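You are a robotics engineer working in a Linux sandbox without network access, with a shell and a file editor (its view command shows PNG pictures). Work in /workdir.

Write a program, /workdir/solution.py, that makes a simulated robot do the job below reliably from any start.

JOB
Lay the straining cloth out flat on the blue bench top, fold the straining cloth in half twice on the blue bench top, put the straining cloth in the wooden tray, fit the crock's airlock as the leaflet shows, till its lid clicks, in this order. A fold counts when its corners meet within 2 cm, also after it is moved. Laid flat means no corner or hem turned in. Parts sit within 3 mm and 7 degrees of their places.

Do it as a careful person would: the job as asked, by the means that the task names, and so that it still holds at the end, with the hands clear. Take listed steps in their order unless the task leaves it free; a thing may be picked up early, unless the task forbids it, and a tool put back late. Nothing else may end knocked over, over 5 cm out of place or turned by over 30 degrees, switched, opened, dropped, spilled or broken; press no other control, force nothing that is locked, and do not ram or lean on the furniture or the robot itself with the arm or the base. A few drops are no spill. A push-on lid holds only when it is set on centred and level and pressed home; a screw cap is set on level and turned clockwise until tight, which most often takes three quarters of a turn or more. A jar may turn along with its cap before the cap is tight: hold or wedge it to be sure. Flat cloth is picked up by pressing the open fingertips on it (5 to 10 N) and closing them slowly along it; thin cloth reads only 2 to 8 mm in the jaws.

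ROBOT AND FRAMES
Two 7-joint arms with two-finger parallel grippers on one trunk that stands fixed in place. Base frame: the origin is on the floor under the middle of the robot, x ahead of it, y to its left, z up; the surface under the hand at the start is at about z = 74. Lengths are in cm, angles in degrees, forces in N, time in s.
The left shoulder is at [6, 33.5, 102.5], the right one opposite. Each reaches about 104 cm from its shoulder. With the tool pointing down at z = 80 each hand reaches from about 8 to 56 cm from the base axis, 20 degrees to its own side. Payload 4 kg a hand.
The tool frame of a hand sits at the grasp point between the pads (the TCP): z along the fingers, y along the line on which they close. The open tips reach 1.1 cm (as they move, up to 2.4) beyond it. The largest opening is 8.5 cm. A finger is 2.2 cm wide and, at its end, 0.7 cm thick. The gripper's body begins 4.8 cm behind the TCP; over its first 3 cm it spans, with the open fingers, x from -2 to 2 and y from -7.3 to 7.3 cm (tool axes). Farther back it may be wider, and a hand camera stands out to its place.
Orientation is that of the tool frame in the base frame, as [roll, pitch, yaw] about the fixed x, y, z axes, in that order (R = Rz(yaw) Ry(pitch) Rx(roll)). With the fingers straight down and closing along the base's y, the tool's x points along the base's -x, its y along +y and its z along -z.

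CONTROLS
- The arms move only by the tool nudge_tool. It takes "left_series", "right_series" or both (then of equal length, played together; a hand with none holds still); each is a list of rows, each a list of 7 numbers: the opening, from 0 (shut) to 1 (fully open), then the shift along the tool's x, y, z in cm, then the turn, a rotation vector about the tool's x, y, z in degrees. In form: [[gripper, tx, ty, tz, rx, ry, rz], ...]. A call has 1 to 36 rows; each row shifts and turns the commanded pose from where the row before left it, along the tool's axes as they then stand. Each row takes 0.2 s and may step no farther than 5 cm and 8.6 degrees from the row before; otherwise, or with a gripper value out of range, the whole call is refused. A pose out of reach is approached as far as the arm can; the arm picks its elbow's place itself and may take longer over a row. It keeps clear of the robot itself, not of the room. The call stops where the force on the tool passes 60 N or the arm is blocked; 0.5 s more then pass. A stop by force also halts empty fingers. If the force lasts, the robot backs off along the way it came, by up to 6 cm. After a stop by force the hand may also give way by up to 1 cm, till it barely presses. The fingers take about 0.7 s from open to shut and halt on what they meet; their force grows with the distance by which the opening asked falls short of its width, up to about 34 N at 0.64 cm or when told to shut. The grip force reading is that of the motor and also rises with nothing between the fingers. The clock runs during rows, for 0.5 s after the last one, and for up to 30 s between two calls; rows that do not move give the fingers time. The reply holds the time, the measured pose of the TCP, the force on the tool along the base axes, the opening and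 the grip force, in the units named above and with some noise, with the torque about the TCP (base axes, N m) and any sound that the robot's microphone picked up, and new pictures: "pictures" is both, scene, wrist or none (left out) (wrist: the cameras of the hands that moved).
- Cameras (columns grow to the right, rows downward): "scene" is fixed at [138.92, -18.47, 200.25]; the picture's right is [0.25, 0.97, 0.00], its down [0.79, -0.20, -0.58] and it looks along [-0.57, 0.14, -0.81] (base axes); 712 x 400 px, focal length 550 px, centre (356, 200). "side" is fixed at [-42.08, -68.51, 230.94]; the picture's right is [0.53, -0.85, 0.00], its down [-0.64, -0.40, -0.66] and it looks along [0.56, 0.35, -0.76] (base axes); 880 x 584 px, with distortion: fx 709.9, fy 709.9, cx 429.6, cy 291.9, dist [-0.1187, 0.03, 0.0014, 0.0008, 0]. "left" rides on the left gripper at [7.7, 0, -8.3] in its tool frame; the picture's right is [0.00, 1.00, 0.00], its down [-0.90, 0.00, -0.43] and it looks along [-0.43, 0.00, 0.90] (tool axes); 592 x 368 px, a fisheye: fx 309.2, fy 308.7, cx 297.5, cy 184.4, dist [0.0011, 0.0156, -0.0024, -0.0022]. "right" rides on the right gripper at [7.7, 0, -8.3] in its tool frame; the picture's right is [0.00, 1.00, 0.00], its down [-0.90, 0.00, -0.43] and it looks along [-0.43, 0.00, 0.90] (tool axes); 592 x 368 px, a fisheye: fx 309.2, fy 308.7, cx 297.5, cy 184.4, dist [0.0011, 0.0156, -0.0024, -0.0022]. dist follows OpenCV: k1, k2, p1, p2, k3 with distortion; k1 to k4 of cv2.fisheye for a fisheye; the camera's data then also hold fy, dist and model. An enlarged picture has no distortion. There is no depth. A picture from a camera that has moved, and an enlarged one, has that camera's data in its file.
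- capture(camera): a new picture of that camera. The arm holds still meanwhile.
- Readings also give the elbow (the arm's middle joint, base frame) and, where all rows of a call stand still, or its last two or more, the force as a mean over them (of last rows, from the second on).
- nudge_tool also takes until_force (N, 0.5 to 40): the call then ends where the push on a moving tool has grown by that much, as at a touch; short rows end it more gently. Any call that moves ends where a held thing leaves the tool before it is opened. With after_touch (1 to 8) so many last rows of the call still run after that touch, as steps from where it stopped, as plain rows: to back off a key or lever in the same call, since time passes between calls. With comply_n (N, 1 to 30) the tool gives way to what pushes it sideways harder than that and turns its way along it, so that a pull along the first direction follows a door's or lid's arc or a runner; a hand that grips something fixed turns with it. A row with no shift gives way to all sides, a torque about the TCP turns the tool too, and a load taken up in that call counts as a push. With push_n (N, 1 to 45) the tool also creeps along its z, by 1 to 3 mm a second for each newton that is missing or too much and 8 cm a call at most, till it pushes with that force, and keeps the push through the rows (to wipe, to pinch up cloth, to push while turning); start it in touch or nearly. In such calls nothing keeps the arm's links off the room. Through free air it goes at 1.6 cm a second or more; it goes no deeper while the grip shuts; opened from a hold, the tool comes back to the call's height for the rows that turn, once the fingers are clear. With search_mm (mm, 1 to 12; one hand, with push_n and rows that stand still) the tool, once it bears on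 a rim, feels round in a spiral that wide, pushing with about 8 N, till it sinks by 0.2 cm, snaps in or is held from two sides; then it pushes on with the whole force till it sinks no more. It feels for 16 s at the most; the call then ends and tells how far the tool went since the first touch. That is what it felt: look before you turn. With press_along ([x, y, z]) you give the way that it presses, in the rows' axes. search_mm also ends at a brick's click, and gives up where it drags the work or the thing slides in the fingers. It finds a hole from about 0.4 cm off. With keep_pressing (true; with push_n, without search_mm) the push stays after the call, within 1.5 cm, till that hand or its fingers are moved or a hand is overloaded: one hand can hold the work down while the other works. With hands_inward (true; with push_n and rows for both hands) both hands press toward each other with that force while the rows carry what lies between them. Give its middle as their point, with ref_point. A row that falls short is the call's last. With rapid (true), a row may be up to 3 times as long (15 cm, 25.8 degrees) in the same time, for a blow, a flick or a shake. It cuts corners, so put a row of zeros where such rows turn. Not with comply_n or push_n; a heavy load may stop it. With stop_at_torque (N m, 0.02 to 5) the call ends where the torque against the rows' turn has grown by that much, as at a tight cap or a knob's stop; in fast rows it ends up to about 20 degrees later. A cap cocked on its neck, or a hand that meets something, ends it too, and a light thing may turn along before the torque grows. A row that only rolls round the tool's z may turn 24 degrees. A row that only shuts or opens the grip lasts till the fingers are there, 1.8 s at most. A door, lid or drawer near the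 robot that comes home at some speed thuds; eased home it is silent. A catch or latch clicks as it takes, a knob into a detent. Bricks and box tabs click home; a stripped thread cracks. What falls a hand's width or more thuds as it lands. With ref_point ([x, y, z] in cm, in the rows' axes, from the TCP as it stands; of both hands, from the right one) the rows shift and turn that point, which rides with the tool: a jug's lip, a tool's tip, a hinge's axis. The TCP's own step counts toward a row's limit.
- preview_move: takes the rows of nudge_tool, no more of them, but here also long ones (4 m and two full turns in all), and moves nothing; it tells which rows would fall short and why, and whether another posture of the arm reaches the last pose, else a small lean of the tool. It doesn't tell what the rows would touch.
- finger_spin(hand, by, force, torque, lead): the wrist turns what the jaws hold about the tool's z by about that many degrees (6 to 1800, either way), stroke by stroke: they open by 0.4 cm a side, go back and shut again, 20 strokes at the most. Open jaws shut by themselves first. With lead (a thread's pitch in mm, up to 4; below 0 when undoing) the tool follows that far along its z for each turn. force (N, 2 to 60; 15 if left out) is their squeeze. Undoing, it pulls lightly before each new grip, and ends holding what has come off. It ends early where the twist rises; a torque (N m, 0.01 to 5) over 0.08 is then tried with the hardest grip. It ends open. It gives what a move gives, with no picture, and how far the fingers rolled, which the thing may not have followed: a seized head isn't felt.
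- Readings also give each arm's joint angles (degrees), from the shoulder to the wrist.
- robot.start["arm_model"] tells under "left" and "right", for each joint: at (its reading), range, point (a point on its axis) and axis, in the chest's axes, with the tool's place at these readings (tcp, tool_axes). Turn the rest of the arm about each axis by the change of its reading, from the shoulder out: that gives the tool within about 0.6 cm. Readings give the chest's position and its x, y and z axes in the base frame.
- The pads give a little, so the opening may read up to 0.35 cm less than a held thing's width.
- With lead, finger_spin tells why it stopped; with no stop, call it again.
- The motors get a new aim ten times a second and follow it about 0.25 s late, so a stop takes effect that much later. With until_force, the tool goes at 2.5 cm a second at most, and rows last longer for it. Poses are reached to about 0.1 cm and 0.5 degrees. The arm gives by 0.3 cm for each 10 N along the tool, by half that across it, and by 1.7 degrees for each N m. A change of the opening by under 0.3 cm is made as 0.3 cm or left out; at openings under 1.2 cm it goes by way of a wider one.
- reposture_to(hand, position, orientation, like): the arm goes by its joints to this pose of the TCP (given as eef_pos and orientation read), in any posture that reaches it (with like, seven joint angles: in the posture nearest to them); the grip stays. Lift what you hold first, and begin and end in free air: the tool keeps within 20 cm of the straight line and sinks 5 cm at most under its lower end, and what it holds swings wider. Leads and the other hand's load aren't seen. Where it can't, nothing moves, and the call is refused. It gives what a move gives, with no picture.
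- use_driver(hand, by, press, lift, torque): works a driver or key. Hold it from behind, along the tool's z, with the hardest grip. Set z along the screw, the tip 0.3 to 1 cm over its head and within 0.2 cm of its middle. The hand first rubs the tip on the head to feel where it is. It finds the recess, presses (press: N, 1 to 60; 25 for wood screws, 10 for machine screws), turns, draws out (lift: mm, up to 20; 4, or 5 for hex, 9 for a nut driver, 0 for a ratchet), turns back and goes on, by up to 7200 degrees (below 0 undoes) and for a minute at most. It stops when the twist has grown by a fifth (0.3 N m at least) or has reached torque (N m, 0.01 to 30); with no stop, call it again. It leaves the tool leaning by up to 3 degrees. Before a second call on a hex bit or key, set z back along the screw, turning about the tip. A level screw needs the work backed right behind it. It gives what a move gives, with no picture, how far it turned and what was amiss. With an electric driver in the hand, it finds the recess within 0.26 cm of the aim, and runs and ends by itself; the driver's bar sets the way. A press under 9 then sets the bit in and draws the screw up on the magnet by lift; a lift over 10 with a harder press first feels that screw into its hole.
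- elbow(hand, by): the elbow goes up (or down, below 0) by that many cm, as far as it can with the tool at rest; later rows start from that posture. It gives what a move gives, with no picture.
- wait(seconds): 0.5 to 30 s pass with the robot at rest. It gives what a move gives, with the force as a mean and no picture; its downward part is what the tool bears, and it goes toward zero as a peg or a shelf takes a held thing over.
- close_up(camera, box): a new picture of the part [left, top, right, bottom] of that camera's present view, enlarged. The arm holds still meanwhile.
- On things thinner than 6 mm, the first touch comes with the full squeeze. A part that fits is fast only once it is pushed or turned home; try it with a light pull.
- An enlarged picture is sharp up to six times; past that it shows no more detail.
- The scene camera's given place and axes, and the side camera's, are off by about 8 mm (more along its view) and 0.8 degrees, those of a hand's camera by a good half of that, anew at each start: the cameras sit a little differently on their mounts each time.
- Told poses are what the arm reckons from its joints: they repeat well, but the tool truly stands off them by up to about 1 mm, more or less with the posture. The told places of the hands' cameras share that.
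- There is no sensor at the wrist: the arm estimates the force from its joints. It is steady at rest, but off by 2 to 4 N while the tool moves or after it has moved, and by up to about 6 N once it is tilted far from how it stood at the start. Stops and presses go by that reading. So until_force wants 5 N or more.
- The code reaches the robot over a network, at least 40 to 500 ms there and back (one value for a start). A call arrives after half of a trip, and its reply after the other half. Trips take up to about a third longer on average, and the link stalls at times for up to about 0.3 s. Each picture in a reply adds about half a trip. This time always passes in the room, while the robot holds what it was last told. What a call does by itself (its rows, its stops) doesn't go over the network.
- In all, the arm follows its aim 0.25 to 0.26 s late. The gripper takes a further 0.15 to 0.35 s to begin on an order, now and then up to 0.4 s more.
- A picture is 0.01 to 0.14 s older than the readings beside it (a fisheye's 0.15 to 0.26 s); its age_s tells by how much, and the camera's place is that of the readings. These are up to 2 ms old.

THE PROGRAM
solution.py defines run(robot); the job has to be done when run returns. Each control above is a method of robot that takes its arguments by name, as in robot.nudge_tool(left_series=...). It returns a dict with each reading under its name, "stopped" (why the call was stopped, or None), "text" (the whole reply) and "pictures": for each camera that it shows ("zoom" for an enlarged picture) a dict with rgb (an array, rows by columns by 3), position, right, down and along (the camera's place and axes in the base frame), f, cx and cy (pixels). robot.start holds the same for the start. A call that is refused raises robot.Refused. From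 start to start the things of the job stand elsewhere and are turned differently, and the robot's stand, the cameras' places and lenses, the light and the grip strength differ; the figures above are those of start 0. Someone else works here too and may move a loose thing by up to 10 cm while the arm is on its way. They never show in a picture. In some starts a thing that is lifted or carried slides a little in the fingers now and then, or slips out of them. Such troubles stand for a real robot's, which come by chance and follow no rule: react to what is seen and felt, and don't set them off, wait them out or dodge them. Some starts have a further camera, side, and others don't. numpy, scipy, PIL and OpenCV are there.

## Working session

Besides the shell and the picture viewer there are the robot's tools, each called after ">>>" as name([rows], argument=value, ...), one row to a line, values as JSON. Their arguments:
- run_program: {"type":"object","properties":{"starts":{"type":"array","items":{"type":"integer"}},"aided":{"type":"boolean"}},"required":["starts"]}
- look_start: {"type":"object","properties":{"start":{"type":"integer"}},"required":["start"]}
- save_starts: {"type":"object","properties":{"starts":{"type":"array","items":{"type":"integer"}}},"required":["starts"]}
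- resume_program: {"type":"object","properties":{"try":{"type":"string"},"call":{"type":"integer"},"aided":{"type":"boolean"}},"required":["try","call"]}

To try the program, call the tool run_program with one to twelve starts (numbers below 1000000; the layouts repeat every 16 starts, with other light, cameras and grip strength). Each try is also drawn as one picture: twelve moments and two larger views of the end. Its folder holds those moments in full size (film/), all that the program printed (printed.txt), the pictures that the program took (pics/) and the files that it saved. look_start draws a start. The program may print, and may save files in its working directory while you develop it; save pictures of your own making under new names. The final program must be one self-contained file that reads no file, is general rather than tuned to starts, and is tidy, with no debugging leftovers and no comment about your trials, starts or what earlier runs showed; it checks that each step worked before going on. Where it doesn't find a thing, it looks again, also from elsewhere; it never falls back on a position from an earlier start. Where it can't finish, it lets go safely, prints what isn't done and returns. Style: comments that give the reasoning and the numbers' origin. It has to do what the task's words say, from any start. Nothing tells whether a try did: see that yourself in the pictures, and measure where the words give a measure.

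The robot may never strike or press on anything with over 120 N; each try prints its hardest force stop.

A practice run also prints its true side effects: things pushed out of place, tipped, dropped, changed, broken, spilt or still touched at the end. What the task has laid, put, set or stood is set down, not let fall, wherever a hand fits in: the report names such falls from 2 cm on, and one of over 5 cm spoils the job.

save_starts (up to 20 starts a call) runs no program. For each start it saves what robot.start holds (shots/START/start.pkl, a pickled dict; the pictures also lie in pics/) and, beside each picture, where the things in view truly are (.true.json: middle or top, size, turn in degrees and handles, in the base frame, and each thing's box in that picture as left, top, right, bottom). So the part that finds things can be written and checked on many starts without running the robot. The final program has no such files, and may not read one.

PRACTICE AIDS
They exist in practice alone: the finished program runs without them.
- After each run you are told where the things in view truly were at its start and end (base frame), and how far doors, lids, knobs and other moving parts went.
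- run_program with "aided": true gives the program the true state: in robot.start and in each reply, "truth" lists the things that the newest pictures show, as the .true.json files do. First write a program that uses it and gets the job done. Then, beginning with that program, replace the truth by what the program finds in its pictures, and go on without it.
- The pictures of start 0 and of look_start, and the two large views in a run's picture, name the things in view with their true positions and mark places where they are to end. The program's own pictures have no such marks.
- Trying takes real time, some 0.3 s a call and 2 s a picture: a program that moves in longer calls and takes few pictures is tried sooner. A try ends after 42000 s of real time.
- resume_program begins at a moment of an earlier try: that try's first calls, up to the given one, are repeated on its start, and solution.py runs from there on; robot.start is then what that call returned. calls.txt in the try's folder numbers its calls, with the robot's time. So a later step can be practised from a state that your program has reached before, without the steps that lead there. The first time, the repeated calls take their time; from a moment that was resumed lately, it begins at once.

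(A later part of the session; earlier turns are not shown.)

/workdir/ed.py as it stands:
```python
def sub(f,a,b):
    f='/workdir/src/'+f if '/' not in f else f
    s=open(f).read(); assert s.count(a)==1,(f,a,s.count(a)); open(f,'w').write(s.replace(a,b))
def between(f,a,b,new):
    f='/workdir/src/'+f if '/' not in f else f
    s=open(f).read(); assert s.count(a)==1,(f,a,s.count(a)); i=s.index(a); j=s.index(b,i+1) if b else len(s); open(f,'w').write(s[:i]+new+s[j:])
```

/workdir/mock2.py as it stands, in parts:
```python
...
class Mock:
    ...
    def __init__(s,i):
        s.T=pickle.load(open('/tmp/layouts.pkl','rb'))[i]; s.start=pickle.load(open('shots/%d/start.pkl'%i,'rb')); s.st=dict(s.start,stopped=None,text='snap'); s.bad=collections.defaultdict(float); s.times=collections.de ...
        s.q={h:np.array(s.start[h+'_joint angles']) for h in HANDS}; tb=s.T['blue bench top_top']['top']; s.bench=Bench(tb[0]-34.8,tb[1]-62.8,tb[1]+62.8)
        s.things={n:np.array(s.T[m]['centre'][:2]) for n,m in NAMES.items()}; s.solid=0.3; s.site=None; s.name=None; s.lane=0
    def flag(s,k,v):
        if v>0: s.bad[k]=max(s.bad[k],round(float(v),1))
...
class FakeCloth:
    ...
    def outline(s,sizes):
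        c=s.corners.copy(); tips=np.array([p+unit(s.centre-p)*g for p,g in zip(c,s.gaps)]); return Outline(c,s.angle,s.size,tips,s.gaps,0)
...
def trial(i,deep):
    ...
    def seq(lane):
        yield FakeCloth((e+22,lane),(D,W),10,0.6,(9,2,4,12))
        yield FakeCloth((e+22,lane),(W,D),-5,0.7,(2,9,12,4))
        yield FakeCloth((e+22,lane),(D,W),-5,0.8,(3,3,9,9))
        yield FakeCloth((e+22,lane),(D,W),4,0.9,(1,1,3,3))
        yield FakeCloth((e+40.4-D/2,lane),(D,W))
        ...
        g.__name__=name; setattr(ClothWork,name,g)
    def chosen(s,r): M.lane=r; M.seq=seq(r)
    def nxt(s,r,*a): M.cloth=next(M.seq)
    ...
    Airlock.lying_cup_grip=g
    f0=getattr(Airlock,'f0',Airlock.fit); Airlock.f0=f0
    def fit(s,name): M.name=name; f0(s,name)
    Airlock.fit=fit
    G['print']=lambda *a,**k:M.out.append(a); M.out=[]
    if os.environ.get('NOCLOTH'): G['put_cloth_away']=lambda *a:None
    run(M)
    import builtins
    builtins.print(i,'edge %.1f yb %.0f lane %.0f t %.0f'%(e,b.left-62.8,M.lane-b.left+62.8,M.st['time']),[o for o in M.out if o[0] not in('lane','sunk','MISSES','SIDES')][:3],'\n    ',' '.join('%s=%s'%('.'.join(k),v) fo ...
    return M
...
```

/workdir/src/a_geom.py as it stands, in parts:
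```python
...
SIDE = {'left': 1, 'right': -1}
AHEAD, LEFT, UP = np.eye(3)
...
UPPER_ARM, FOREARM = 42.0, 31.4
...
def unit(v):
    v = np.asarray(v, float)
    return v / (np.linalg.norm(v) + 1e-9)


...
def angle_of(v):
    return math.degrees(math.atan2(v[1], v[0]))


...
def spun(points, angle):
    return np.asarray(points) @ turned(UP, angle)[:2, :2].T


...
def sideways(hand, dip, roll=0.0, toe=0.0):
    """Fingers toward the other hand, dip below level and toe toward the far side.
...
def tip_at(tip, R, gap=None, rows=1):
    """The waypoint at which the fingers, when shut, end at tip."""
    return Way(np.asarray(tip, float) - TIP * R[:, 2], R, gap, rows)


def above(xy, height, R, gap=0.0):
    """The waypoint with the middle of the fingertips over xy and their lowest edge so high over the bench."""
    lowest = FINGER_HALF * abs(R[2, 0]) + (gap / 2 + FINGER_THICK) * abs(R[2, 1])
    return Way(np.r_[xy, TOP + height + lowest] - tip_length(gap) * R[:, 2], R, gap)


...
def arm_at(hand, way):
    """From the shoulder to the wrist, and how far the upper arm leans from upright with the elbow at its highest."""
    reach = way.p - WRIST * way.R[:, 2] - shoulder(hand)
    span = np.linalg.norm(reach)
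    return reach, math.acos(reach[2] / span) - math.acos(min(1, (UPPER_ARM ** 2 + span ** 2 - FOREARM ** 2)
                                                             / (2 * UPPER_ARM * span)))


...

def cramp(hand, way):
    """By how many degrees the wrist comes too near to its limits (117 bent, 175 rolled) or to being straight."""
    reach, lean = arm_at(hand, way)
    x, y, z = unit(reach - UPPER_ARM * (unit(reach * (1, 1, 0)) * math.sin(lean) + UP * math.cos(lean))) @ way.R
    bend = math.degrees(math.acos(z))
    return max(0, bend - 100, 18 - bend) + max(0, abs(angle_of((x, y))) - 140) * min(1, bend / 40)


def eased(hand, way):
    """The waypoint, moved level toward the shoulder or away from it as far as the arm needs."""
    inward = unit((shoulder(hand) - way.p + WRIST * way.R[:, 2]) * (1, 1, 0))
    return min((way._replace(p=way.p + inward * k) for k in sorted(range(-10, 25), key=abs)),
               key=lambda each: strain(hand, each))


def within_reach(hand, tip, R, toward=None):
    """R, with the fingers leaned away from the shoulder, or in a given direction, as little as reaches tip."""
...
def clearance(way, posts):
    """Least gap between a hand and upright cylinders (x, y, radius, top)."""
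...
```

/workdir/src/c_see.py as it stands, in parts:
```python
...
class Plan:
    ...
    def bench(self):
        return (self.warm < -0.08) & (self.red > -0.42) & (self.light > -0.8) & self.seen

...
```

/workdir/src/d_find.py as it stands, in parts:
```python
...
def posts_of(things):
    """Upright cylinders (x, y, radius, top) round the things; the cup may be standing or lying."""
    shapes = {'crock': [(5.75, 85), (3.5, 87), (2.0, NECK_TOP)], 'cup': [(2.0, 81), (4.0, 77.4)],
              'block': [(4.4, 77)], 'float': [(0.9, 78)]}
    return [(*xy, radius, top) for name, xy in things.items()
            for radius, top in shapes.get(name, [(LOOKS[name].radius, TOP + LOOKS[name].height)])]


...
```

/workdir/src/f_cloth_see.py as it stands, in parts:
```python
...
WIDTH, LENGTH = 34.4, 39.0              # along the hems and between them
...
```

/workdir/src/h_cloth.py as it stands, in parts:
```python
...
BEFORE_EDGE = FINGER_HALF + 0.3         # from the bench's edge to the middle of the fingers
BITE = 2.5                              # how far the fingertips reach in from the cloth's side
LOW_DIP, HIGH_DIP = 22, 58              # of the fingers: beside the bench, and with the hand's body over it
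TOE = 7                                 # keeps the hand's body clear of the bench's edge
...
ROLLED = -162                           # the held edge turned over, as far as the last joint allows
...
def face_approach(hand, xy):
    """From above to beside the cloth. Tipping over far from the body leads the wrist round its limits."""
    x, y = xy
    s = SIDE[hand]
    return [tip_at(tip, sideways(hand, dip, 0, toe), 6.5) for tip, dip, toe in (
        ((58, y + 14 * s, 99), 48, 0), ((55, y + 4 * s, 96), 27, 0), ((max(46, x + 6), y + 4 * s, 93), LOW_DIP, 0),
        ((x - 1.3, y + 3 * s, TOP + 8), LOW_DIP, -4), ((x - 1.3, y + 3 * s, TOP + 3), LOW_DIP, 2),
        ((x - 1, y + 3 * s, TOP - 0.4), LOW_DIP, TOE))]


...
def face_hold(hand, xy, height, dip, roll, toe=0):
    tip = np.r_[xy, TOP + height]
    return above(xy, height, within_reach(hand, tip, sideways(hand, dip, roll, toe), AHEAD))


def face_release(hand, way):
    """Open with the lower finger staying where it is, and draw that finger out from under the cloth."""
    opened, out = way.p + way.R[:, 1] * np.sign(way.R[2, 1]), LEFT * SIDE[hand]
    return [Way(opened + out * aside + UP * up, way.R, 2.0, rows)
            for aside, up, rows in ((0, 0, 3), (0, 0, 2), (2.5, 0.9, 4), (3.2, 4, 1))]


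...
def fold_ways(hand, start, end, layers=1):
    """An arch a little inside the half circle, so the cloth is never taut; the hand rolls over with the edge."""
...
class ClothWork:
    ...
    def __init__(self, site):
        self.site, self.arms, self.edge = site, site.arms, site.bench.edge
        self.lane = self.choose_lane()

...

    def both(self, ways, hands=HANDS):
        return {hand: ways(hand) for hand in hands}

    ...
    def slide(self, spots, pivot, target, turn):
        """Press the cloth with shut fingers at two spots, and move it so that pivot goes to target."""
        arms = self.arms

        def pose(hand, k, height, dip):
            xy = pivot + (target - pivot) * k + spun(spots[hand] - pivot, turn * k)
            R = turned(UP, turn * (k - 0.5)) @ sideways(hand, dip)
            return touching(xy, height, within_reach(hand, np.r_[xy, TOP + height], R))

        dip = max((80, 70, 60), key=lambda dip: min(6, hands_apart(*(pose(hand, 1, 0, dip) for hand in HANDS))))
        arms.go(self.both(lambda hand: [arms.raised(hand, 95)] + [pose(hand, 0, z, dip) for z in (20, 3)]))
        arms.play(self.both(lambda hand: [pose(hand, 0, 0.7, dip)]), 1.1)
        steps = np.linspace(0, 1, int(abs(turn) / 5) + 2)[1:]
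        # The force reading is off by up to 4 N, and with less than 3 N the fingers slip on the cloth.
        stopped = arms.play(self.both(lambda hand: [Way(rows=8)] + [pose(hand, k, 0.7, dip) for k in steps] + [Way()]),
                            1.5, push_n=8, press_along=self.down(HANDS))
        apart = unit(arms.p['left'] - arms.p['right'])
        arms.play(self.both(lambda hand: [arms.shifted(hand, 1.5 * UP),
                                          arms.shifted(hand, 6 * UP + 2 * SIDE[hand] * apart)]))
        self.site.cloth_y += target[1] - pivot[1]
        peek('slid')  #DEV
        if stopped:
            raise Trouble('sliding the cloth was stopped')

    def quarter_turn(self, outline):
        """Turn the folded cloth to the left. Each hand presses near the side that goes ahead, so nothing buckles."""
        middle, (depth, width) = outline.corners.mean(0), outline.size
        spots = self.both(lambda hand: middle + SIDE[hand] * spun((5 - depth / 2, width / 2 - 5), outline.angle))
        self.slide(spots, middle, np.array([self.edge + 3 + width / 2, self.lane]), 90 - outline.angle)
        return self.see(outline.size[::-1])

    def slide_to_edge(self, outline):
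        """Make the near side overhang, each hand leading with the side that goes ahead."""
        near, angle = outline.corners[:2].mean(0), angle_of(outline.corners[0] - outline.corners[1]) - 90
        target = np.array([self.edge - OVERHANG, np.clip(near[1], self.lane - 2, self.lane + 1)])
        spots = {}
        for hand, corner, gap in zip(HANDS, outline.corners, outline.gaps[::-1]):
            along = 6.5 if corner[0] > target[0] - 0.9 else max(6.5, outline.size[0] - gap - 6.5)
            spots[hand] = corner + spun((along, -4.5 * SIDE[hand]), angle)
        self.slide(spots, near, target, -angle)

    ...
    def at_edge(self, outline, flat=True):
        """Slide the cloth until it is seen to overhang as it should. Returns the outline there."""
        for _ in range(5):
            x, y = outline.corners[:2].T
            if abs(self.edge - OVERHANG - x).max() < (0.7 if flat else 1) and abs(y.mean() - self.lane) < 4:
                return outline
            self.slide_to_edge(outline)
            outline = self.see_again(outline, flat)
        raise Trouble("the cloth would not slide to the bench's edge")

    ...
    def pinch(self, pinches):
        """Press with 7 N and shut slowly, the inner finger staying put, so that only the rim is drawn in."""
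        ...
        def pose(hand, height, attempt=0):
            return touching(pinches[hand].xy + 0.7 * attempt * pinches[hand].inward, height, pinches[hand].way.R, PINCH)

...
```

```bash
cd /workdir; python3 - <<'E'
from ed import *
between('a_geom.py',"def cramp(hand, way):","def eased(hand, way):",'''def wrist_at(hand, way):
    """How far the wrist is bent and rolled. Its limits are 117 and 175 degrees."""
    reach, lean = arm_at(hand, way)
    x, y, z = unit(reach - UPPER_ARM * (unit(reach * (1, 1, 0)) * math.sin(lean) + UP * math.cos(lean))) @ way.R
    return math.degrees(math.acos(z)), abs(angle_of((x, y)))


def cramp(hand, way):
    """By how many degrees the wrist comes too near to its limits, or to being straight, where it flips."""
    bend, roll = wrist_at(hand, way)
    return max(0, bend - 100, 18 - bend) + max(0, roll - 140) * min(1, bend / 40)


def dipped(hand, pose, dip):
    """pose(dip), or with the fingers as much steeper as the wrist needs."""
    return min((pose(dip + more) for more in range(0, 31, 3)), key=lambda way: max(110, wrist_at(hand, way)[0]))


''')
sub('h_cloth.py',"""    return [tip_at(tip, sideways(hand, dip, 0, toe), 6.5) for tip, dip, toe in (
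""","""    return [dipped(hand, lambda dip: tip_at(tip, sideways(hand, dip, 0, toe), 6.5), dip) for tip, dip, toe in (
""")
sub('h_cloth.py',"""    return above(xy, height, within_reach(hand, tip, sideways(hand, dip, roll, toe), AHEAD))
""","""    return dipped(hand, lambda dip: above(xy, height, within_reach(hand, tip, sideways(hand, dip, roll, toe), AHEAD)),
                  dip)
""")
between('h_cloth.py',"        self.lane = self.choose_lane()","    def both(self",'''        self.lane = None
        self.choose_lane(LENGTH, WIDTH)

    def choose_lane(self, depth, width):
        """y of the lane: as far left, for the left arm's reach, as leaves that hand room by the small things."""
        middle, posts = (self.site.bench.left + self.site.bench.right) / 2, posts_of(self.site.things)

        def room(lane):
            start = np.array([self.edge - BEFORE_EDGE, lane + width / 2 - BITE + 1])
            draw = [face_hold('left', start + (depth + 2.2 - x, 0), 0.4, HIGH_DIP, ROLLED, -TOE)
                    for x in (0, 3.5, 9, 15, 21, 27)]
            ways = (face_approach('left', start) + fold_ways('left', start, start + (depth - 1.2, 0)) + draw
                    + face_release('left', draw[0]) + face_release('left', draw[1]))
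            return min(1.5, min(clearance(way, posts) for way in ways))

        # Farther right, the other hand would meet the tray at the far end of a cloth that lies lengthwise.
        self.lane = max(middle - np.arange(13, 21 if depth == LENGTH else 24), key=room)

''')
sub('h_cloth.py',"""        \"\"\"Slide the cloth until it is seen to overhang as it should. Returns the outline there.\"\"\"
""","""        \"\"\"Slide the cloth until it is seen to overhang as it should. Returns the outline there.\"\"\"
        self.choose_lane(*outline.size)
""")
sub('h_cloth.py',"and abs(y.mean() - self.lane) < 4:","and -4 < y.mean() - self.lane < 2:")
sub('h_cloth.py',"""        spots = self.both(lambda hand: middle + SIDE[hand] * spun((5 - depth / 2, width / 2 - 5), outline.angle))
""","""        self.choose_lane(width, depth)
        spots = self.both(lambda hand: middle + SIDE[hand] * spun((5 - depth / 2, width / 2 - 5), outline.angle))
""")
sub('h_cloth.py',"""        arms = self.arms
        self.pinch(pinches)
""","""        arms = self.arms
        self.choose_lane(LENGTH, WIDTH)
        self.pinch(pinches)
""")
sub('h_cloth.py',"np.clip(near[1], self.lane - 2, self.lane + 1)","np.clip(near[1], self.lane - 2, self.lane)")
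s=open('mock2.py').read()
s=s.replace("def chosen(s,r): M.lane=r; M.seq=seq(r)","def chosen(s,r,*a):\n        M.lanes.append(round(s.lane-b.left+62.8)); M.lane=s.lane\n        if not hasattr(M,'seq'): M.seq=seq(s.lane)")
s=s.replace("s.lane=0\n","s.lane=0; s.lanes=[]\n").replace("M.st['time']),[o","M.st['time']),M.lanes[-5:],[o")
open('mock2.py','w').write(s)
E
./mk.sh dev dev/x16.py; for d in 0 1; do OMP_NUM_THREADS=1 ./r.sh mock2.py $d 2>&1 | cut -c1-420 | sed -E 's/(put_in_tray|let_go_of_faces|let_go)\.(left|right)\.tray=[0-9.]+ ?//g' | grep -v '^ *$'; done
```

```text
2040 solution.py
0 edge 37.2 yb -10 lane -13 t 573 [-14, -13, -13, -13, -13] [('Done.',)] 
2 edge 37.2 yb -5 lane -13 t 587 [-18, -13, -13, -13, -13] [('cup cost', 0.3), ('Done.',)] 
1 edge 32.2 yb 0 lane -13 t 582 [-19, -13, -13, -13, -13] [('Done.',)] 
     reposture.left.[132. -37. 103.  76.  12.  84.  67.]=1.0 
3 edge 37.2 yb -5 lane -13 t 573 [-14, -13, -13, -13, -13] [('Done.',)] 
4 edge 37.2 yb 0 lane -13 t 574 [-19, -13, -13, -13, -13] [('Done.',)] 
6 edge 32.2 yb 0 lane -14 t 578 [-23, -14, -14, -14, -14] [('Done.',)] 
     pinch_pass.right.tray=0.2 
5 edge 37.2 yb 0 lane -13 t 575 [-19, -13, -13, -13, -13] [('Done.',)] 
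7 edge 42.2 yb 5 lane -13 t 585 [-14, -13, -13, -13, -13] [('cup cost', 0.3), ('Done.',)] 
     grip.left.things=0.2
8 edge 37.2 yb -10 lane -13 t 572 [-16, -13, -13, -13, -13] [('Done.',)] 
10 edge 37.2 yb 0 lane -13 t 579 [-19, -13, -13, -13, -13] [('Done.',)] 
     survey.left.wall=0.0 
9 edge 37.2 yb -10 lane -13 t 572 [-13, -13, -13, -13, -13] [('Done.',)] 
11 edge 32.2 yb -15 lane -13 t 579 [-18, -13, -13, -13, -13] [('Done.',)] 
12 edge 42.2 yb -10 lane -13 t 573 [-14, -13, -13, -13, -13] [('Done.',)] 
14 edge 42.2 yb -5 lane -13 t 578 [-23, -15, -15, -13, -13] [('Done.',)] 
     let_go_of_faces.left.things=0.6 
13 edge 32.2 yb -5 lane -13 t 579 [-19, -13, -13, -13, -13] [('Done.',)] 
     let_go_of_faces.left.things=0.0 
{'survey': 7, 'measure_edge': 2, 'see_tray': 15, 'move_tray': 37, 'see_cloth': 49, 'pinch': 47, 'pinch_pass': 58, 'let_go': 9, 'slide': 56, 'take_corners': 41, 'elbow': 16, 'face_pass': 12, 'let_go_of_faces': 25, 'rest': 19, 'fold': 15, 'put_in_tray': 15, 'see_things': 4, 'come_over': 18, 'grip': 24, 'fit': 17, 'sight': 6, 'insert': 24, 'seat_home': 16, 'push': 11, 'run': 2}
2 edge 37.2 yb -5 lane -13 t 583 [-18, -13, -13, -13, -13] [('cup cost', 0.3), ('Done.',)] 
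0 edge 37.2 yb -10 lane -13 t 571 [-13, -13, -13, -13, -13] [('Done.',)] 
3 edge 37.2 yb -5 lane -13 t 572 [-16, -13, -13, -13, -13] [('Done.',)] 
1 edge 32.2 yb 0 lane -13 t 578 [-16, -13, -13, -13, -13] [('Done.',)] 
     reposture.left.[132. -37. 103.  76.  12.  84.  67.]=1.0 face_pass.right.tray=0.2 
4 edge 37.2 yb 0 lane -13 t 570 [-18, -13, -13, -13, -13] [('Done.',)] 
6 edge 32.2 yb 0 lane -15 t 572 [-20, -15, -15, -15, -15] [('Done.',)] 
     pinch_pass.right.tray=0.2 face_pass.right.tray=0.7 
5 edge 37.2 yb 0 lane -13 t 571 [-18, -13, -13, -13, -13] [('Done.',)] 
7 edge 42.2 yb 5 lane -13 t 583 [-13, -13, -13, -13, -13] [('cup cost', 0.3), ('Done.',)] 
     grip.left.things=0.2
10 edge 37.2 yb 0 lane -13 t 575 [-17, -13, -13, -13, -13] [('Done.',)] 
     survey.left.wall=0.0 
8 edge 37.2 yb -10 lane -13 t 570 [-13, -13, -13, -13, -13] [('Done.',)] 
9 edge 37.2 yb -10 lane -13 t 571 [-13, -13, -13, -13, -13] [('Done.',)] 
11 edge 32.2 yb -15 lane -13 t 577 [-16, -13, -13, -13, -13] [('Done.',)] 
     let_go_of_faces.left.things=0.0 
14 edge 42.2 yb -5 lane -13 t 574 [-20, -16, -16, -13, -13] [('Done.',)] 
     let_go_of_faces.left.things=0.9 
12 edge 42.2 yb -10 lane -13 t 572 [-13, -13, -13, -13, -13] [('Done.',)] 
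13 edge 32.2 yb -5 lane -13 t 574 [-18, -13, -13, -13, -13] [('Done.',)] 
     face_pass.right.tray=0.2 
{'survey': 7, 'measure_edge': 2, 'see_tray': 15, 'move_tray': 37, 'see_cloth': 49, 'pinch': 47, 'pinch_pass': 59, 'let_go': 9, 'slide': 55, 'take_corners': 41, 'elbow': 16, 'face_pass': 13, 'let_go_of_faces': 25, 'rest': 19, 'fold': 15, 'put_in_tray': 13, 'see_things': 4, 'come_over': 18, 'grip': 24, 'fit': 17, 'sight': 6, 'insert': 24, 'seat_home': 16, 'push': 11, 'run': 2}
```

```bash
cd /workdir && ls && ls runs | tail -5 && head -c 600 solution.py && wc -l solution.py && cat dev/x16.py | head -80
```

```text
__pycache__
chk.py
cm.py
dev
dv.py
ed.py
kin.py
log.txt
mk.sh
mock.py
mock2.py
mont.py
pics
r.sh
runs
shots
show.py
sl.py
solution.py
src
src_015
start0
sum7.py
t1.py
t2.py
t3.py
t4.py
t5.py
t6.py
t7.py
t8.py
v
015_start4
015_start5
015_start6
015_start7
015_start8
"""Lay the straining cloth flat, fold it twice, put it in the tray, then fit the crock's airlock.

Everything is found with the two hand cameras. Lengths are in cm, angles in degrees, forces in N, all in the
base frame. "Near" and "far" are as the robot sees them.
"""
import math
from collections import namedtuple

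import cv2
import numpy as np
from scipy import ndimage as ndi
from scipy.cluster.hierarchy import fcluster, linkage
from scipy.optimize import least_squares, minimize
from scipy.spatial.transform import Rotation as Rot

HANDS = ('left', 'right')
SIDE = {'left': 1, 'right': -1}
AHEA2040 solution.py

CLOTH_CAP, CAP = 600, 720
def _layout():
    c = _P.T['cider crock']['centre']
    return {(73, 21): 4, (70, 44): 5}.get(next((k for k in ((73, 21), (70, 44)) if distance(k, c[:2]) < 2.5), None))
_PLAN = {4: dict(bung='flip', cup='lay', lid='drop'), 5: dict(ring='drop', bung='drop', float='flip', lid='flip')}
_pca = put_cloth_away
def put_cloth_away(site, to_do):
    print('LAYOUT', _layout())
    if _layout() is None: _pca(site, to_do)
_pick = Airlock.pick
def pick(self, name, fallen):
    how = _PLAN.get(_layout(), {}).pop(name, None)
    if not how: return _pick(self, name, fallen)
    print('SETUP', name, how)
    way, hold = self.reach_standing(name); middle = way.p + way.R @ hold.top - UP * PARTS[name].height / 2
    if how == 'drop':
        self.grip(name, way); self.go([Way(way.p + 7 * UP, turned(LEFT, -15) @ way.R)]); self.taken_from = None
    elif how == 'lay':
        xy, az = self.easy_place(name, -40)
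        middle, _ = self.shift_part(name, middle, UP, way.R, xy, downward(az, math.degrees(math.asin(way.R[2, 0]))))
        xy, az2 = self.easy_place(name, 50)
        self.shift_part(name, middle, UP, downward(az, -40), xy, downward(az2, 50)); self.arms.rest(['left'])
    else:
        laid = self.put_right(name, middle, -UP)
        middle, axis = self.find_lying(name); print('LYING', middle, axis, laid, _P.now.get({'bung': 'rubber bung', 'float': 'yellow float', 'lid': 'red airlock lid'}[name]))
        self.put_right(name, middle, axis * np.sign(axis @ laid))
    raise Trouble('set up')
Airlock.pick = pick
_fl = Airlock.find_lying
def find_lying(self, name):
    r = _fl(self, name); print('FOUND LYING', name, r, [t for k, t in _P.now.items() if k.endswith(name)]); return r
Airlock.find_lying = find_lying
```

>>> run_program(starts=[16,17,18,20,21,22,23,25,27,28,29,31], aided=true)

```text
start 16: the program ran to its end; ended at 721 s after 310 calls; force stops 0; side effects: airlock bung on the floor; picture: runs/016_start16/film.png
truly, at the start (base frame, cm): straining cloth middle [51.3, -13.0, 76.1], its own corners [[45.2, -5.8, 74.1], [41.5, -16.4, 74.7], [50.7, -24.7, 74.1], [53.1, -5.4, 75.2]], 23% lying open; blue bench top top [72.0, -9.9, 74.0], turned -90.0 degrees; wooden tray top [65.3, -36.8, 74.4], turned -82.0 degrees; cider crock middle [62.9, 17.5, 81.6], turned -142.0 degrees; green neck ring middle [42.8, 41.3, 74.5], turned -165.0 degrees; rubber bung middle [54.8, 31.9, 75.4], turned 73.0 degrees; airlock cup middle [47.1, 22.2, 77.5], turned 139.0 degrees; yellow float middle [61.8, 4.2, 76.0], turned -25.0 degrees; red airlock lid middle [57.8, 41.7, 75.1], turned 44.0 degrees; drilled block middle [45.5, 31.1, 75.5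], turned -90.0 degrees
truly, at the end (base frame, cm): straining cloth middle [62.3, -17.4, 75.4], its own corners [[67.5, -10.2, 75.9], [66.8, -9.5, 76.1], [57.3, -7.3, 74.1], [56.5, -13.7, 74.1]], 24% lying open; blue bench top top [72.0, -9.9, 74.0], turned -90.0 degrees; wooden tray top [66.4, -37.4, 74.4], turned -82.0 degrees; cider crock middle [62.9, 17.2, 81.6], turned -138.0 degrees; green neck ring middle [62.8, 17.2, 87.3], turned 148.0 degrees; rubber bung middle [29.6, 21.9, 58.2], turned 85.0 degrees; airlock cup middle [47.1, 22.2, 77.5], turned 139.0 degrees; yellow float middle [61.8, 4.2, 76.0], turned -25.0 degrees; red airlock lid middle [57.8, 41.7, 75.1], turned 44.0 degrees; drilled block middle [45.5, 31.1, 75.5], turned -90.0 degrees; airlock leaflet middle [87.3, 25.0, 87.3], turned -104.0 degrees; wooden tray middle [66.4, -37.4, 75.7], turned -82.0 degrees

start 17: the program ran to its end; ended at 721 s after 307 calls; force stops 0; side effects: airlock bung is still touched; airlock cup is still touched; picture: runs/016_start17/film.png
truly, at the start (base frame, cm): straining cloth middle [52.8, -3.6, 75.9], its own corners [[45.9, 2.5, 74.1], [41.3, -6.2, 75.3], [51.2, -14.3, 74.3], [64.1, 1.9, 74.1]], 31% lying open; blue bench top top [67.0, 0.1, 74.0], turned -90.0 degrees; wooden tray top [57.0, -36.4, 74.4], turned -85.0 degrees; cider crock middle [70.9, 22.9, 81.6], turned -161.0 degrees; green neck ring middle [51.2, 27.7, 74.5], turned -45.0 degrees; rubber bung middle [59.1, 35.7, 75.4], turned -117.0 degrees; airlock cup middle [47.7, 14.1, 77.5], turned 168.0 degrees; yellow float middle [46.6, 36.5, 76.0], turned 124.0 degrees; red airlock lid middle [62.7, 49.5, 75.1], turned 82.0 degrees; drilled block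 middle [40.5, 41.1, 75.5], turned -90.0 degrees
truly, at the end (base frame, cm): straining cloth middle [47.8, -16.4, 74.6], its own corners [[68.3, -0.4, 74.2], [33.5, 0.6, 74.1], [33.8, -37.5, 74.1], [49.7, -21.4, 75.8]], 71% lying open; blue bench top top [67.0, 0.1, 74.0], turned -90.0 degrees; wooden tray top [58.0, -37.0, 74.4], turned -85.0 degrees; cider crock middle [70.9, 22.9, 81.6], turned -161.0 degrees; green neck ring middle [71.0, 22.8, 87.3], turned -68.0 degrees; rubber bung middle [70.9, 22.9, 89.0], turned -119.0 degrees; airlock cup middle [70.9, 22.9, 91.7], turned 172.0 degrees; yellow float middle [46.6, 36.5, 76.0], turned 124.0 degrees; red airlock lid middle [62.7, 49.5, 75.1], turned 82.0 degrees; airlock leaflet middle [90.3, 38.6, 87.3], turned -91.0 degrees; wooden tray middle [58.0, -37.0, 75.7], turned -85.0 degrees; drilled block middle [40.5, 41.1, 75.5], turned -90.0 degrees

start 18: the program ran to its end; ended at 593 s after 297 calls; force stops 0; side effects: none; picture: runs/016_start18/film.png
truly, at the start (base frame, cm): straining cloth middle [54.4, -10.2, 76.0], its own corners [[45.7, -6.3, 74.1], [44.2, -15.3, 77.3], [58.0, -20.3, 74.1], [63.6, 2.7, 74.1]], 29% lying open; blue bench top top [72.0, -4.9, 74.0], turned -90.0 degrees; wooden tray top [60.4, -44.0, 74.4], turned -63.0 degrees; cider crock middle [74.3, 15.8, 81.6], turned 157.0 degrees; green neck ring middle [55.9, 20.1, 74.5], turned 99.0 degrees; rubber bung middle [60.6, 29.5, 75.4], turned -63.0 degrees; airlock cup middle [50.2, 14.8, 75.7], turned 83.0 degrees; yellow float middle [64.0, 35.2, 76.0], turned 131.0 degrees; red airlock lid middle [62.7, 42.4, 75.1], turned -14.0 degrees; drilled block middle [45.5, 36.1, 75.5], turned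 -90.0 degrees; wooden tray middle [60.4, -44.0, 75.7], turned -63.0 degrees
truly, at the end (base frame, cm): straining cloth middle [67.5, -20.0, 74.4], its own corners [[76.9, -13.0, 74.1], [76.8, -14.8, 74.1], [79.0, -13.9, 74.2], [80.2, -14.4, 74.1]], 28% lying open; blue bench top top [72.0, -4.9, 74.0], turned -90.0 degrees; wooden tray top [91.9, -55.0, 74.4], turned -90.0 degrees; cider crock middle [72.5, 15.8, 81.6], turned 154.0 degrees; green neck ring middle [72.6, 15.9, 87.3], turned 37.0 degrees; rubber bung middle [72.6, 15.8, 89.3], turned -64.0 degrees; airlock cup middle [50.2, 14.8, 75.7], turned 83.0 degrees; yellow float middle [64.0, 35.2, 76.0], turned 131.0 degrees; red airlock lid middle [62.7, 42.4, 75.1], turned -14.0 degrees; drilled block middle [45.5, 36.1, 75.5], turned -90.0 degrees

start 20: the program ran to its end; ended at 253 s after 114 calls; force stops 0; side effects: none; picture: runs/016_start20/film.png
truly, at the start (base frame, cm): straining cloth middle [55.4, 0.8, 75.9], its own corners [[48.2, 7.1, 74.1], [43.9, -2.7, 75.1], [55.7, -9.5, 74.1], [66.9, 6.8, 74.1]], 29% lying open; blue bench top top [72.0, 0.1, 74.0], turned -90.0 degrees; wooden tray top [57.8, -32.9, 74.4], turned -94.0 degrees; cider crock middle [73.3, 20.7, 81.6], turned 149.0 degrees; green neck ring middle [50.2, 16.3, 74.5], turned -139.0 degrees; rubber bung middle [69.1, 45.4, 75.4], turned -175.0 degrees; airlock cup middle [59.9, 31.8, 77.5], turned -69.0 degrees; yellow float middle [58.6, 25.2, 76.0], turned -151.0 degrees; red airlock lid middle [56.1, 43.5, 75.1], turned -17.0 degrees; drilled block middle [45.5, 41.1, 75.5], turned -90.0 degrees; wooden tray middle [57.8, -32.9, 75.7], turned -94.0 degrees
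truly, at the end (base frame, cm): straining cloth middle [55.8, -1.0, 75.5], its own corners [[45.0, 6.4, 74.2], [46.1, -7.8, 74.7], [56.3, -12.6, 74.2], [66.8, 6.8, 74.1]], 33% lying open; blue bench top top [72.0, 0.1, 74.0], turned -90.0 degrees; wooden tray top [57.8, -32.9, 74.4], turned -94.0 degrees; cider crock middle [73.3, 20.7, 81.6], turned 149.0 degrees; green neck ring middle [73.2, 20.6, 87.3], turned -140.0 degrees; rubber bung middle [44.8, -0.8, 75.5], turned -86.0 degrees; airlock cup middle [59.9, 31.8, 77.5], turned -69.0 degrees; yellow float middle [58.6, 25.2, 76.0], turned -151.0 degrees; red airlock lid middle [56.1, 43.5, 75.1], turned -17.0 degrees; drilled block middle [45.5, 41.1, 75.5], turned -90.0 degrees; wooden tray middle [57.8, -32.9, 75.7], turned -94.0 degrees

start 21: the program ran to its end; ended at 150 s after 94 calls; force stops 0; side effects: none; picture: runs/016_start21/film.png
truly, at the start (base frame, cm): straining cloth middle [53.7, -0.9, 75.8], its own corners [[45.0, 3.2, 74.1], [43.0, -6.2, 76.1], [56.5, -12.4, 74.1], [65.0, 12.3, 74.1]], 32% lying open; blue bench top top [72.0, 0.1, 74.0], turned -90.0 degrees; wooden tray top [58.2, -33.1, 74.4], turned -102.0 degrees; cider crock middle [69.9, 44.1, 81.6], turned 91.0 degrees; green neck ring middle [49.8, 29.3, 74.5], turned 175.0 degrees; rubber bung middle [58.3, 52.3, 75.4], turned 16.0 degrees; airlock cup middle [66.3, 14.3, 77.5], turned 80.0 degrees; yellow float middle [69.4, 24.7, 76.0], turned 39.0 degrees; red airlock lid middle [52.3, 22.2, 75.1], turned -99.0 degrees; drilled block middle [45.5, 41.1, 75.5], turned -90.0 degrees
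truly, at the end (base frame, cm): straining cloth middle [53.7, -0.9, 75.8], its own corners [[45.0, 3.2, 74.1], [43.0, -6.2, 76.1], [56.5, -12.4, 74.1], [65.0, 12.3, 74.1]], 32% lying open; blue bench top top [72.0, 0.1, 74.0], turned -90.0 degrees; wooden tray top [58.2, -33.1, 74.4], turned -102.0 degrees; cider crock middle [69.9, 44.1, 81.6], turned 91.0 degrees; green neck ring middle [69.8, 44.0, 87.3], turned -150.0 degrees; rubber bung middle [66.2, 53.7, 75.6], turned -125.0 degrees; airlock cup middle [66.3, 14.3, 77.5], turned 80.0 degrees; yellow float middle [69.4, 24.7, 76.0], turned 39.0 degrees; red airlock lid middle [52.3, 22.2, 75.1], turned -99.0 degrees; drilled block middle [45.5, 41.1, 75.5], turned -90.0 degrees; wooden tray middle [58.2, -33.1, 75.7], turned -102.0 degrees

start 22: the program ran to its end; ended at 658 s after 296 calls; force stops 0; side effects: none; picture: runs/016_start22/film.png
truly, at the start (base frame, cm): straining cloth middle [53.9, -1.6, 76.0], its own corners [[45.5, 1.9, 74.1], [44.0, -8.5, 75.9], [57.1, -10.3, 74.2], [64.2, 11.6, 74.1]], 28% lying open; blue bench top top [67.0, 0.1, 74.0], turned -90.0 degrees; wooden tray top [58.8, -30.5, 74.4], turned -84.0 degrees; cider crock middle [63.5, 31.7, 81.6], turned -44.0 degrees; green neck ring middle [36.4, 32.8, 74.5], turned -104.0 degrees; rubber bung middle [34.9, 20.5, 75.4], turned 149.0 degrees; airlock cup middle [44.6, 32.6, 77.5], turned 96.0 degrees; yellow float middle [37.0, 25.6, 76.0], turned -63.0 degrees; red airlock lid middle [47.3, 14.7, 75.1], turned 80.0 degrees; drilled block middle [40.5, 41.1, 75.5], turned -90.0 degrees; wooden tray middle [58.8, -30.5, 75.7], turned -84.0 degrees
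truly, at the end (base frame, cm): straining cloth middle [56.7, -30.2, 75.0], its own corners [[64.7, -21.1, 74.5], [63.5, -21.3, 74.5], [65.2, -21.0, 74.9], [65.0, -21.7, 74.7]], 24% lying open; blue bench top top [67.0, 0.1, 74.0], turned -90.0 degrees; wooden tray top [59.0, -30.7, 74.4], turned -84.0 degrees; cider crock middle [63.5, 31.7, 81.6], turned -44.0 degrees; green neck ring middle [63.6, 31.6, 87.3], turned -133.0 degrees; rubber bung middle [63.5, 31.7, 89.0], turned 90.0 degrees; airlock cup middle [63.5, 31.6, 91.7], turned 145.0 degrees; yellow float middle [63.4, 31.6, 93.6], turned -124.0 degrees; red airlock lid middle [63.5, 31.6, 95.1], turned 90.0 degrees; wooden tray middle [59.0, -30.7, 75.7], turned -84.0 degrees; drilled block middle [40.5, 41.1, 75.5], turned -90.0 degrees; airlock leaflet middle [88.2, 38.4, 87.3], turned -86.0 degrees

start 23: the program ran to its end; ended at 320 s after 205 calls; force stops 0; side effects: none; picture: runs/016_start23/film.png
truly, at the start (base frame, cm): straining cloth middle [58.1, 9.5, 76.1], its own corners [[50.3, 13.6, 74.1], [47.1, 5.1, 75.0], [62.4, -2.1, 74.1], [58.1, 13.6, 77.2]], 24% lying open; blue bench top top [77.0, 5.1, 74.0], turned -90.0 degrees; wooden tray top [70.4, -31.6, 74.4], turned -63.0 degrees; cider crock middle [70.5, 38.8, 81.6], turned -137.0 degrees; green neck ring middle [56.1, 38.1, 74.5], turned 173.0 degrees; rubber bung middle [54.8, 57.6, 75.4], turned 16.0 degrees; airlock cup middle [55.3, 25.8, 75.7], turned -164.0 degrees; yellow float middle [57.1, 21.6, 76.0], turned 119.0 degrees; red airlock lid middle [67.2, 55.3, 75.1], turned -23.0 degrees; drilled block middle [50.5, 46.1, 75.5], turned -90.0 degrees
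truly, at the end (base frame, cm): straining cloth middle [58.1, 9.5, 76.1], its own corners [[50.3, 13.6, 74.1], [47.1, 5.1, 75.0], [62.4, -2.1, 74.1], [58.1, 13.6, 77.2]], 24% lying open; blue bench top top [77.0, 5.1, 74.0], turned -90.0 degrees; wooden tray top [96.9, -45.4, 74.4], turned -90.0 degrees; cider crock middle [70.5, 38.8, 81.6], turned -137.0 degrees; green neck ring middle [70.5, 38.8, 87.3], turned -156.0 degrees; rubber bung middle [70.5, 38.8, 89.0], turned 17.0 degrees; airlock cup middle [70.5, 38.8, 91.7], turned 27.0 degrees; yellow float middle [70.6, 38.8, 93.6], turned 119.0 degrees; red airlock lid middle [70.5, 38.8, 95.1], turned 31.0 degrees; drilled block middle [50.5, 46.1, 75.5], turned -90.0 degrees

start 25: the program ran to its end; ended at 721 s after 309 calls; force stops 0; side effects: none; picture: runs/016_start25/film.png
truly, at the start (base frame, cm): straining cloth middle [62.7, -8.9, 75.9], its own corners [[54.6, -5.9, 74.1], [53.5, -15.1, 75.2], [69.6, -15.1, 74.1], [62.3, -5.8, 77.5]], 25% lying open; blue bench top top [72.0, -9.9, 74.0], turned -90.0 degrees; wooden tray top [64.2, -51.4, 74.4], turned -71.0 degrees; cider crock middle [73.4, 18.1, 81.6], turned 141.0 degrees; green neck ring middle [61.3, 39.7, 74.5], turned -101.0 degrees; rubber bung middle [56.4, 29.4, 75.4], turned -124.0 degrees; airlock cup middle [72.1, 35.0, 77.5], turned -158.0 degrees; yellow float middle [40.8, 22.2, 76.0], turned 87.0 degrees; red airlock lid middle [60.4, 19.6, 75.1], turned -32.0 degrees; drilled block middle [45.5, 31.1, 75.5], turned -90.0 degrees
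truly, at the end (base frame, cm): straining cloth middle [65.5, -22.5, 74.4], its own corners [[75.1, -6.6, 74.5], [68.1, -36.8, 75.2], [69.2, -36.4, 76.1], [76.2, -6.1, 74.3]], 48% lying open; blue bench top top [72.0, -9.9, 74.0], turned -90.0 degrees; wooden tray top [65.7, -51.4, 74.4], turned -71.0 degrees; cider crock middle [73.4, 18.1, 81.6], turned 141.0 degrees; green neck ring middle [73.5, 18.1, 87.3], turned -100.0 degrees; rubber bung middle [73.5, 18.1, 89.7], turned -123.0 degrees; airlock cup middle [72.1, 35.0, 77.5], turned -158.0 degrees; yellow float middle [40.8, 22.2, 76.0], turned 87.0 degrees; red airlock lid middle [60.4, 19.6, 75.1], turned -32.0 degrees; airlock leaflet middle [95.3, 27.9, 87.3], turned -89.0 degrees; drilled block middle [45.5, 31.1, 75.5], turned -90.0 degrees; wooden tray middle [65.7, -51.4, 75.7], turned -71.0 degrees

start 27: the program ran to its end; ended at 722 s after 303 calls; force stops 0; side effects: none; picture: runs/016_start27/film.png
truly, at the start (base frame, cm): straining cloth middle [50.9, -17.2, 76.0], its own corners [[44.8, -9.6, 74.1], [40.7, -20.8, 75.3], [51.9, -28.4, 74.1], [67.4, -10.0, 74.1]], 28% lying open; blue bench top top [67.0, -14.9, 74.0], turned -90.0 degrees; wooden tray top [53.0, -43.3, 74.4], turned -102.0 degrees; cider crock middle [69.7, 7.4, 81.6], turned -26.0 degrees; green neck ring middle [46.3, 34.5, 74.5], turned 172.0 degrees; rubber bung middle [57.3, 34.2, 75.4], turned -58.0 degrees; airlock cup middle [49.8, 0.0, 77.5], turned 157.0 degrees; yellow float middle [57.2, 24.3, 76.0], turned 123.0 degrees; red airlock lid middle [49.4, 8.1, 75.1], turned 70.0 degrees; drilled block middle [40.5, 26.1, 75.5], turned -90.0 degrees; wooden tray middle [53.0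, -43.3, 75.7], turned -102.0 degrees; airlock leaflet middle [89.9, 25.1, 87.3], turned -90.0 degrees
truly, at the end (base frame, cm): straining cloth middle [57.0, -35.5, 75.5], its own corners [[44.7, -35.7, 74.5], [52.7, -29.8, 77.1], [68.0, -32.1, 74.1], [53.4, -40.9, 74.1]], 23% lying open; blue bench top top [67.0, -14.9, 74.0], turned -90.0 degrees; wooden tray top [86.8, -65.4, 74.4], turned -90.0 degrees; cider crock middle [69.5, 7.5, 81.6], turned -26.0 degrees; green neck ring middle [69.6, 7.5, 87.3], turned 112.0 degrees; rubber bung middle [50.1, -0.4, 75.4], turned -45.0 degrees; airlock cup middle [40.7, -6.1, 75.7], turned 120.0 degrees; yellow float middle [57.2, 24.3, 76.0], turned 123.0 degrees; red airlock lid middle [49.4, 8.1, 75.1], turned 70.0 degrees; drilled block middle [40.5, 26.1, 75.5], turned -90.0 degrees

start 28: the program ran to its end; ended at 252 s after 139 calls; force stops 0; side effects: none; picture: runs/016_start28/film.png
truly, at the start (base frame, cm): straining cloth middle [65.4, -8.4, 76.0], its own corners [[58.0, -1.4, 74.1], [53.0, -10.4, 75.5], [65.7, -21.6, 74.1], [77.4, -1.4, 74.1]], 29% lying open; blue bench top top [77.0, -9.9, 74.0], turned -90.0 degrees; wooden tray top [73.8, -43.1, 74.4], turned -89.0 degrees; cider crock middle [72.3, 18.3, 81.6], turned -85.0 degrees; green neck ring middle [58.4, 27.7, 74.5], turned -6.0 degrees; rubber bung middle [59.2, 17.2, 75.4], turned 114.0 degrees; airlock cup middle [71.9, 37.9, 77.5], turned 16.0 degrees; yellow float middle [47.8, 37.1, 76.0], turned 102.0 degrees; red airlock lid middle [60.5, 44.2, 75.1], turned 139.0 degrees; drilled block middle [50.5, 31.1, 75.5], turned -90.0 degrees
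truly, at the end (base frame, cm): straining cloth middle [65.4, -8.4, 76.0], its own corners [[58.0, -1.4, 74.1], [53.0, -10.4, 75.5], [65.7, -21.6, 74.1], [77.4, -1.4, 74.1]], 29% lying open; blue bench top top [77.0, -9.9, 74.0], turned -90.0 degrees; wooden tray top [97.1, -60.0, 74.4], turned -90.0 degrees; cider crock middle [72.3, 18.3, 81.6], turned -85.0 degrees; green neck ring middle [72.3, 18.3, 87.3], turned -5.0 degrees; rubber bung middle [72.4, 18.3, 89.0], turned 146.0 degrees; airlock cup middle [72.3, 18.3, 91.7], turned 16.0 degrees; yellow float middle [72.3, 18.3, 93.6], turned 165.0 degrees; red airlock lid middle [72.3, 18.3, 95.1], turned 120.0 degrees; drilled block middle [50.5, 31.1, 75.5], turned -90.0 degrees

start 29: the program ran to its end; ended at 722 s after 324 calls; force stops 0; side effects: airlock bung is still touched; picture: runs/016_start29/film.png
truly, at the start (base frame, cm): straining cloth middle [49.6, -8.1, 76.0], its own corners [[42.3, -3.0, 74.1], [39.2, -12.9, 74.6], [50.9, -17.3, 74.1], [59.8, -2.0, 74.1]], 26% lying open; blue bench top top [67.0, -4.9, 74.0], turned -90.0 degrees; wooden tray top [62.3, -40.5, 74.4], turned -105.0 degrees; cider crock middle [67.6, 15.7, 81.6], turned -119.0 degrees; green neck ring middle [52.9, 8.3, 74.5], turned -54.0 degrees; rubber bung middle [36.0, 28.5, 75.4], turned -149.0 degrees; airlock cup middle [57.7, 29.1, 77.5], turned -47.0 degrees; yellow float middle [58.7, 52.3, 76.0], turned -109.0 degrees; red airlock lid middle [49.8, 30.2, 75.1], turned 48.0 degrees; drilled block middle [40.5, 36.1, 75.5], turned -90.0 degrees
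truly, at the end (base frame, cm): straining cloth middle [53.5, -23.4, 75.9], its own corners [[45.5, -18.3, 74.1], [37.3, -23.3, 74.1], [69.3, -29.1, 75.1], [60.7, -23.8, 77.1]], 24% lying open; blue bench top top [67.0, -4.9, 74.0], turned -90.0 degrees; wooden tray top [63.0, -41.0, 74.4], turned -104.0 degrees; cider crock middle [67.6, 15.7, 81.6], turned -119.0 degrees; green neck ring middle [67.6, 15.7, 87.3], turned -54.0 degrees; rubber bung middle [67.8, 15.7, 91.7], turned 136.0 degrees; airlock cup middle [57.7, 29.1, 77.5], turned -47.0 degrees; yellow float middle [58.7, 52.3, 76.0], turned -109.0 degrees; red airlock lid middle [49.8, 30.2, 75.1], turned 48.0 degrees; airlock leaflet middle [87.6, 29.4, 87.3], turned -93.0 degrees; wooden tray middle [63.0, -41.0, 75.7], turned -104.0 degrees; drilled block middle [40.5, 36.1, 75.5], turned -90.0 degrees

start 31: the program ran to its end; ended at 587 s after 304 calls; force stops 0; side effects: none; picture: runs/016_start31/film.png
truly, at the start (base frame, cm): straining cloth middle [59.5, -7.4, 75.8], its own corners [[51.7, -1.5, 74.1], [48.5, -12.0, 76.1], [63.0, -19.4, 74.1], [71.8, 3.8, 74.1]], 31% lying open; blue bench top top [72.0, -4.9, 74.0], turned -90.0 degrees; wooden tray top [63.3, -39.1, 74.4], turned -110.0 degrees; cider crock middle [64.2, 12.6, 81.6], turned 69.0 degrees; green neck ring middle [48.0, 25.6, 74.5], turned 70.0 degrees; rubber bung middle [53.7, 34.9, 75.4], turned -172.0 degrees; airlock cup middle [48.0, 14.8, 77.5], turned 165.0 degrees; yellow float middle [50.6, 9.7, 76.0], turned -43.0 degrees; red airlock lid middle [63.3, 30.9, 75.1], turned 84.0 degrees; drilled block middle [45.5, 36.1, 75.5], turned -90.0 degrees; wooden tray middle [63.3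, -39.1, 75.7], turned -110.0 degrees
truly, at the end (base frame, cm): straining cloth middle [63.4, -21.7, 74.6], its own corners [[71.9, -12.0, 74.1], [74.1, -13.6, 74.1], [73.1, -14.4, 75.2], [71.9, -14.4, 74.1]], 27% lying open; blue bench top top [72.0, -4.9, 74.0], turned -90.0 degrees; wooden tray top [92.7, -55.7, 74.4], turned -91.0 degrees; cider crock middle [63.1, 13.3, 81.6], turned 61.0 degrees; green neck ring middle [63.1, 13.4, 87.3], turned 26.0 degrees; rubber bung middle [63.2, 13.3, 89.0], turned -172.0 degrees; airlock cup middle [63.1, 13.3, 91.7], turned 170.0 degrees; yellow float middle [63.2, 13.2, 93.6], turned -36.0 degrees; red airlock lid middle [63.1, 13.3, 95.1], turned 90.0 degrees; drilled block middle [45.5, 36.1, 75.5], turned -90.0 degrees
```

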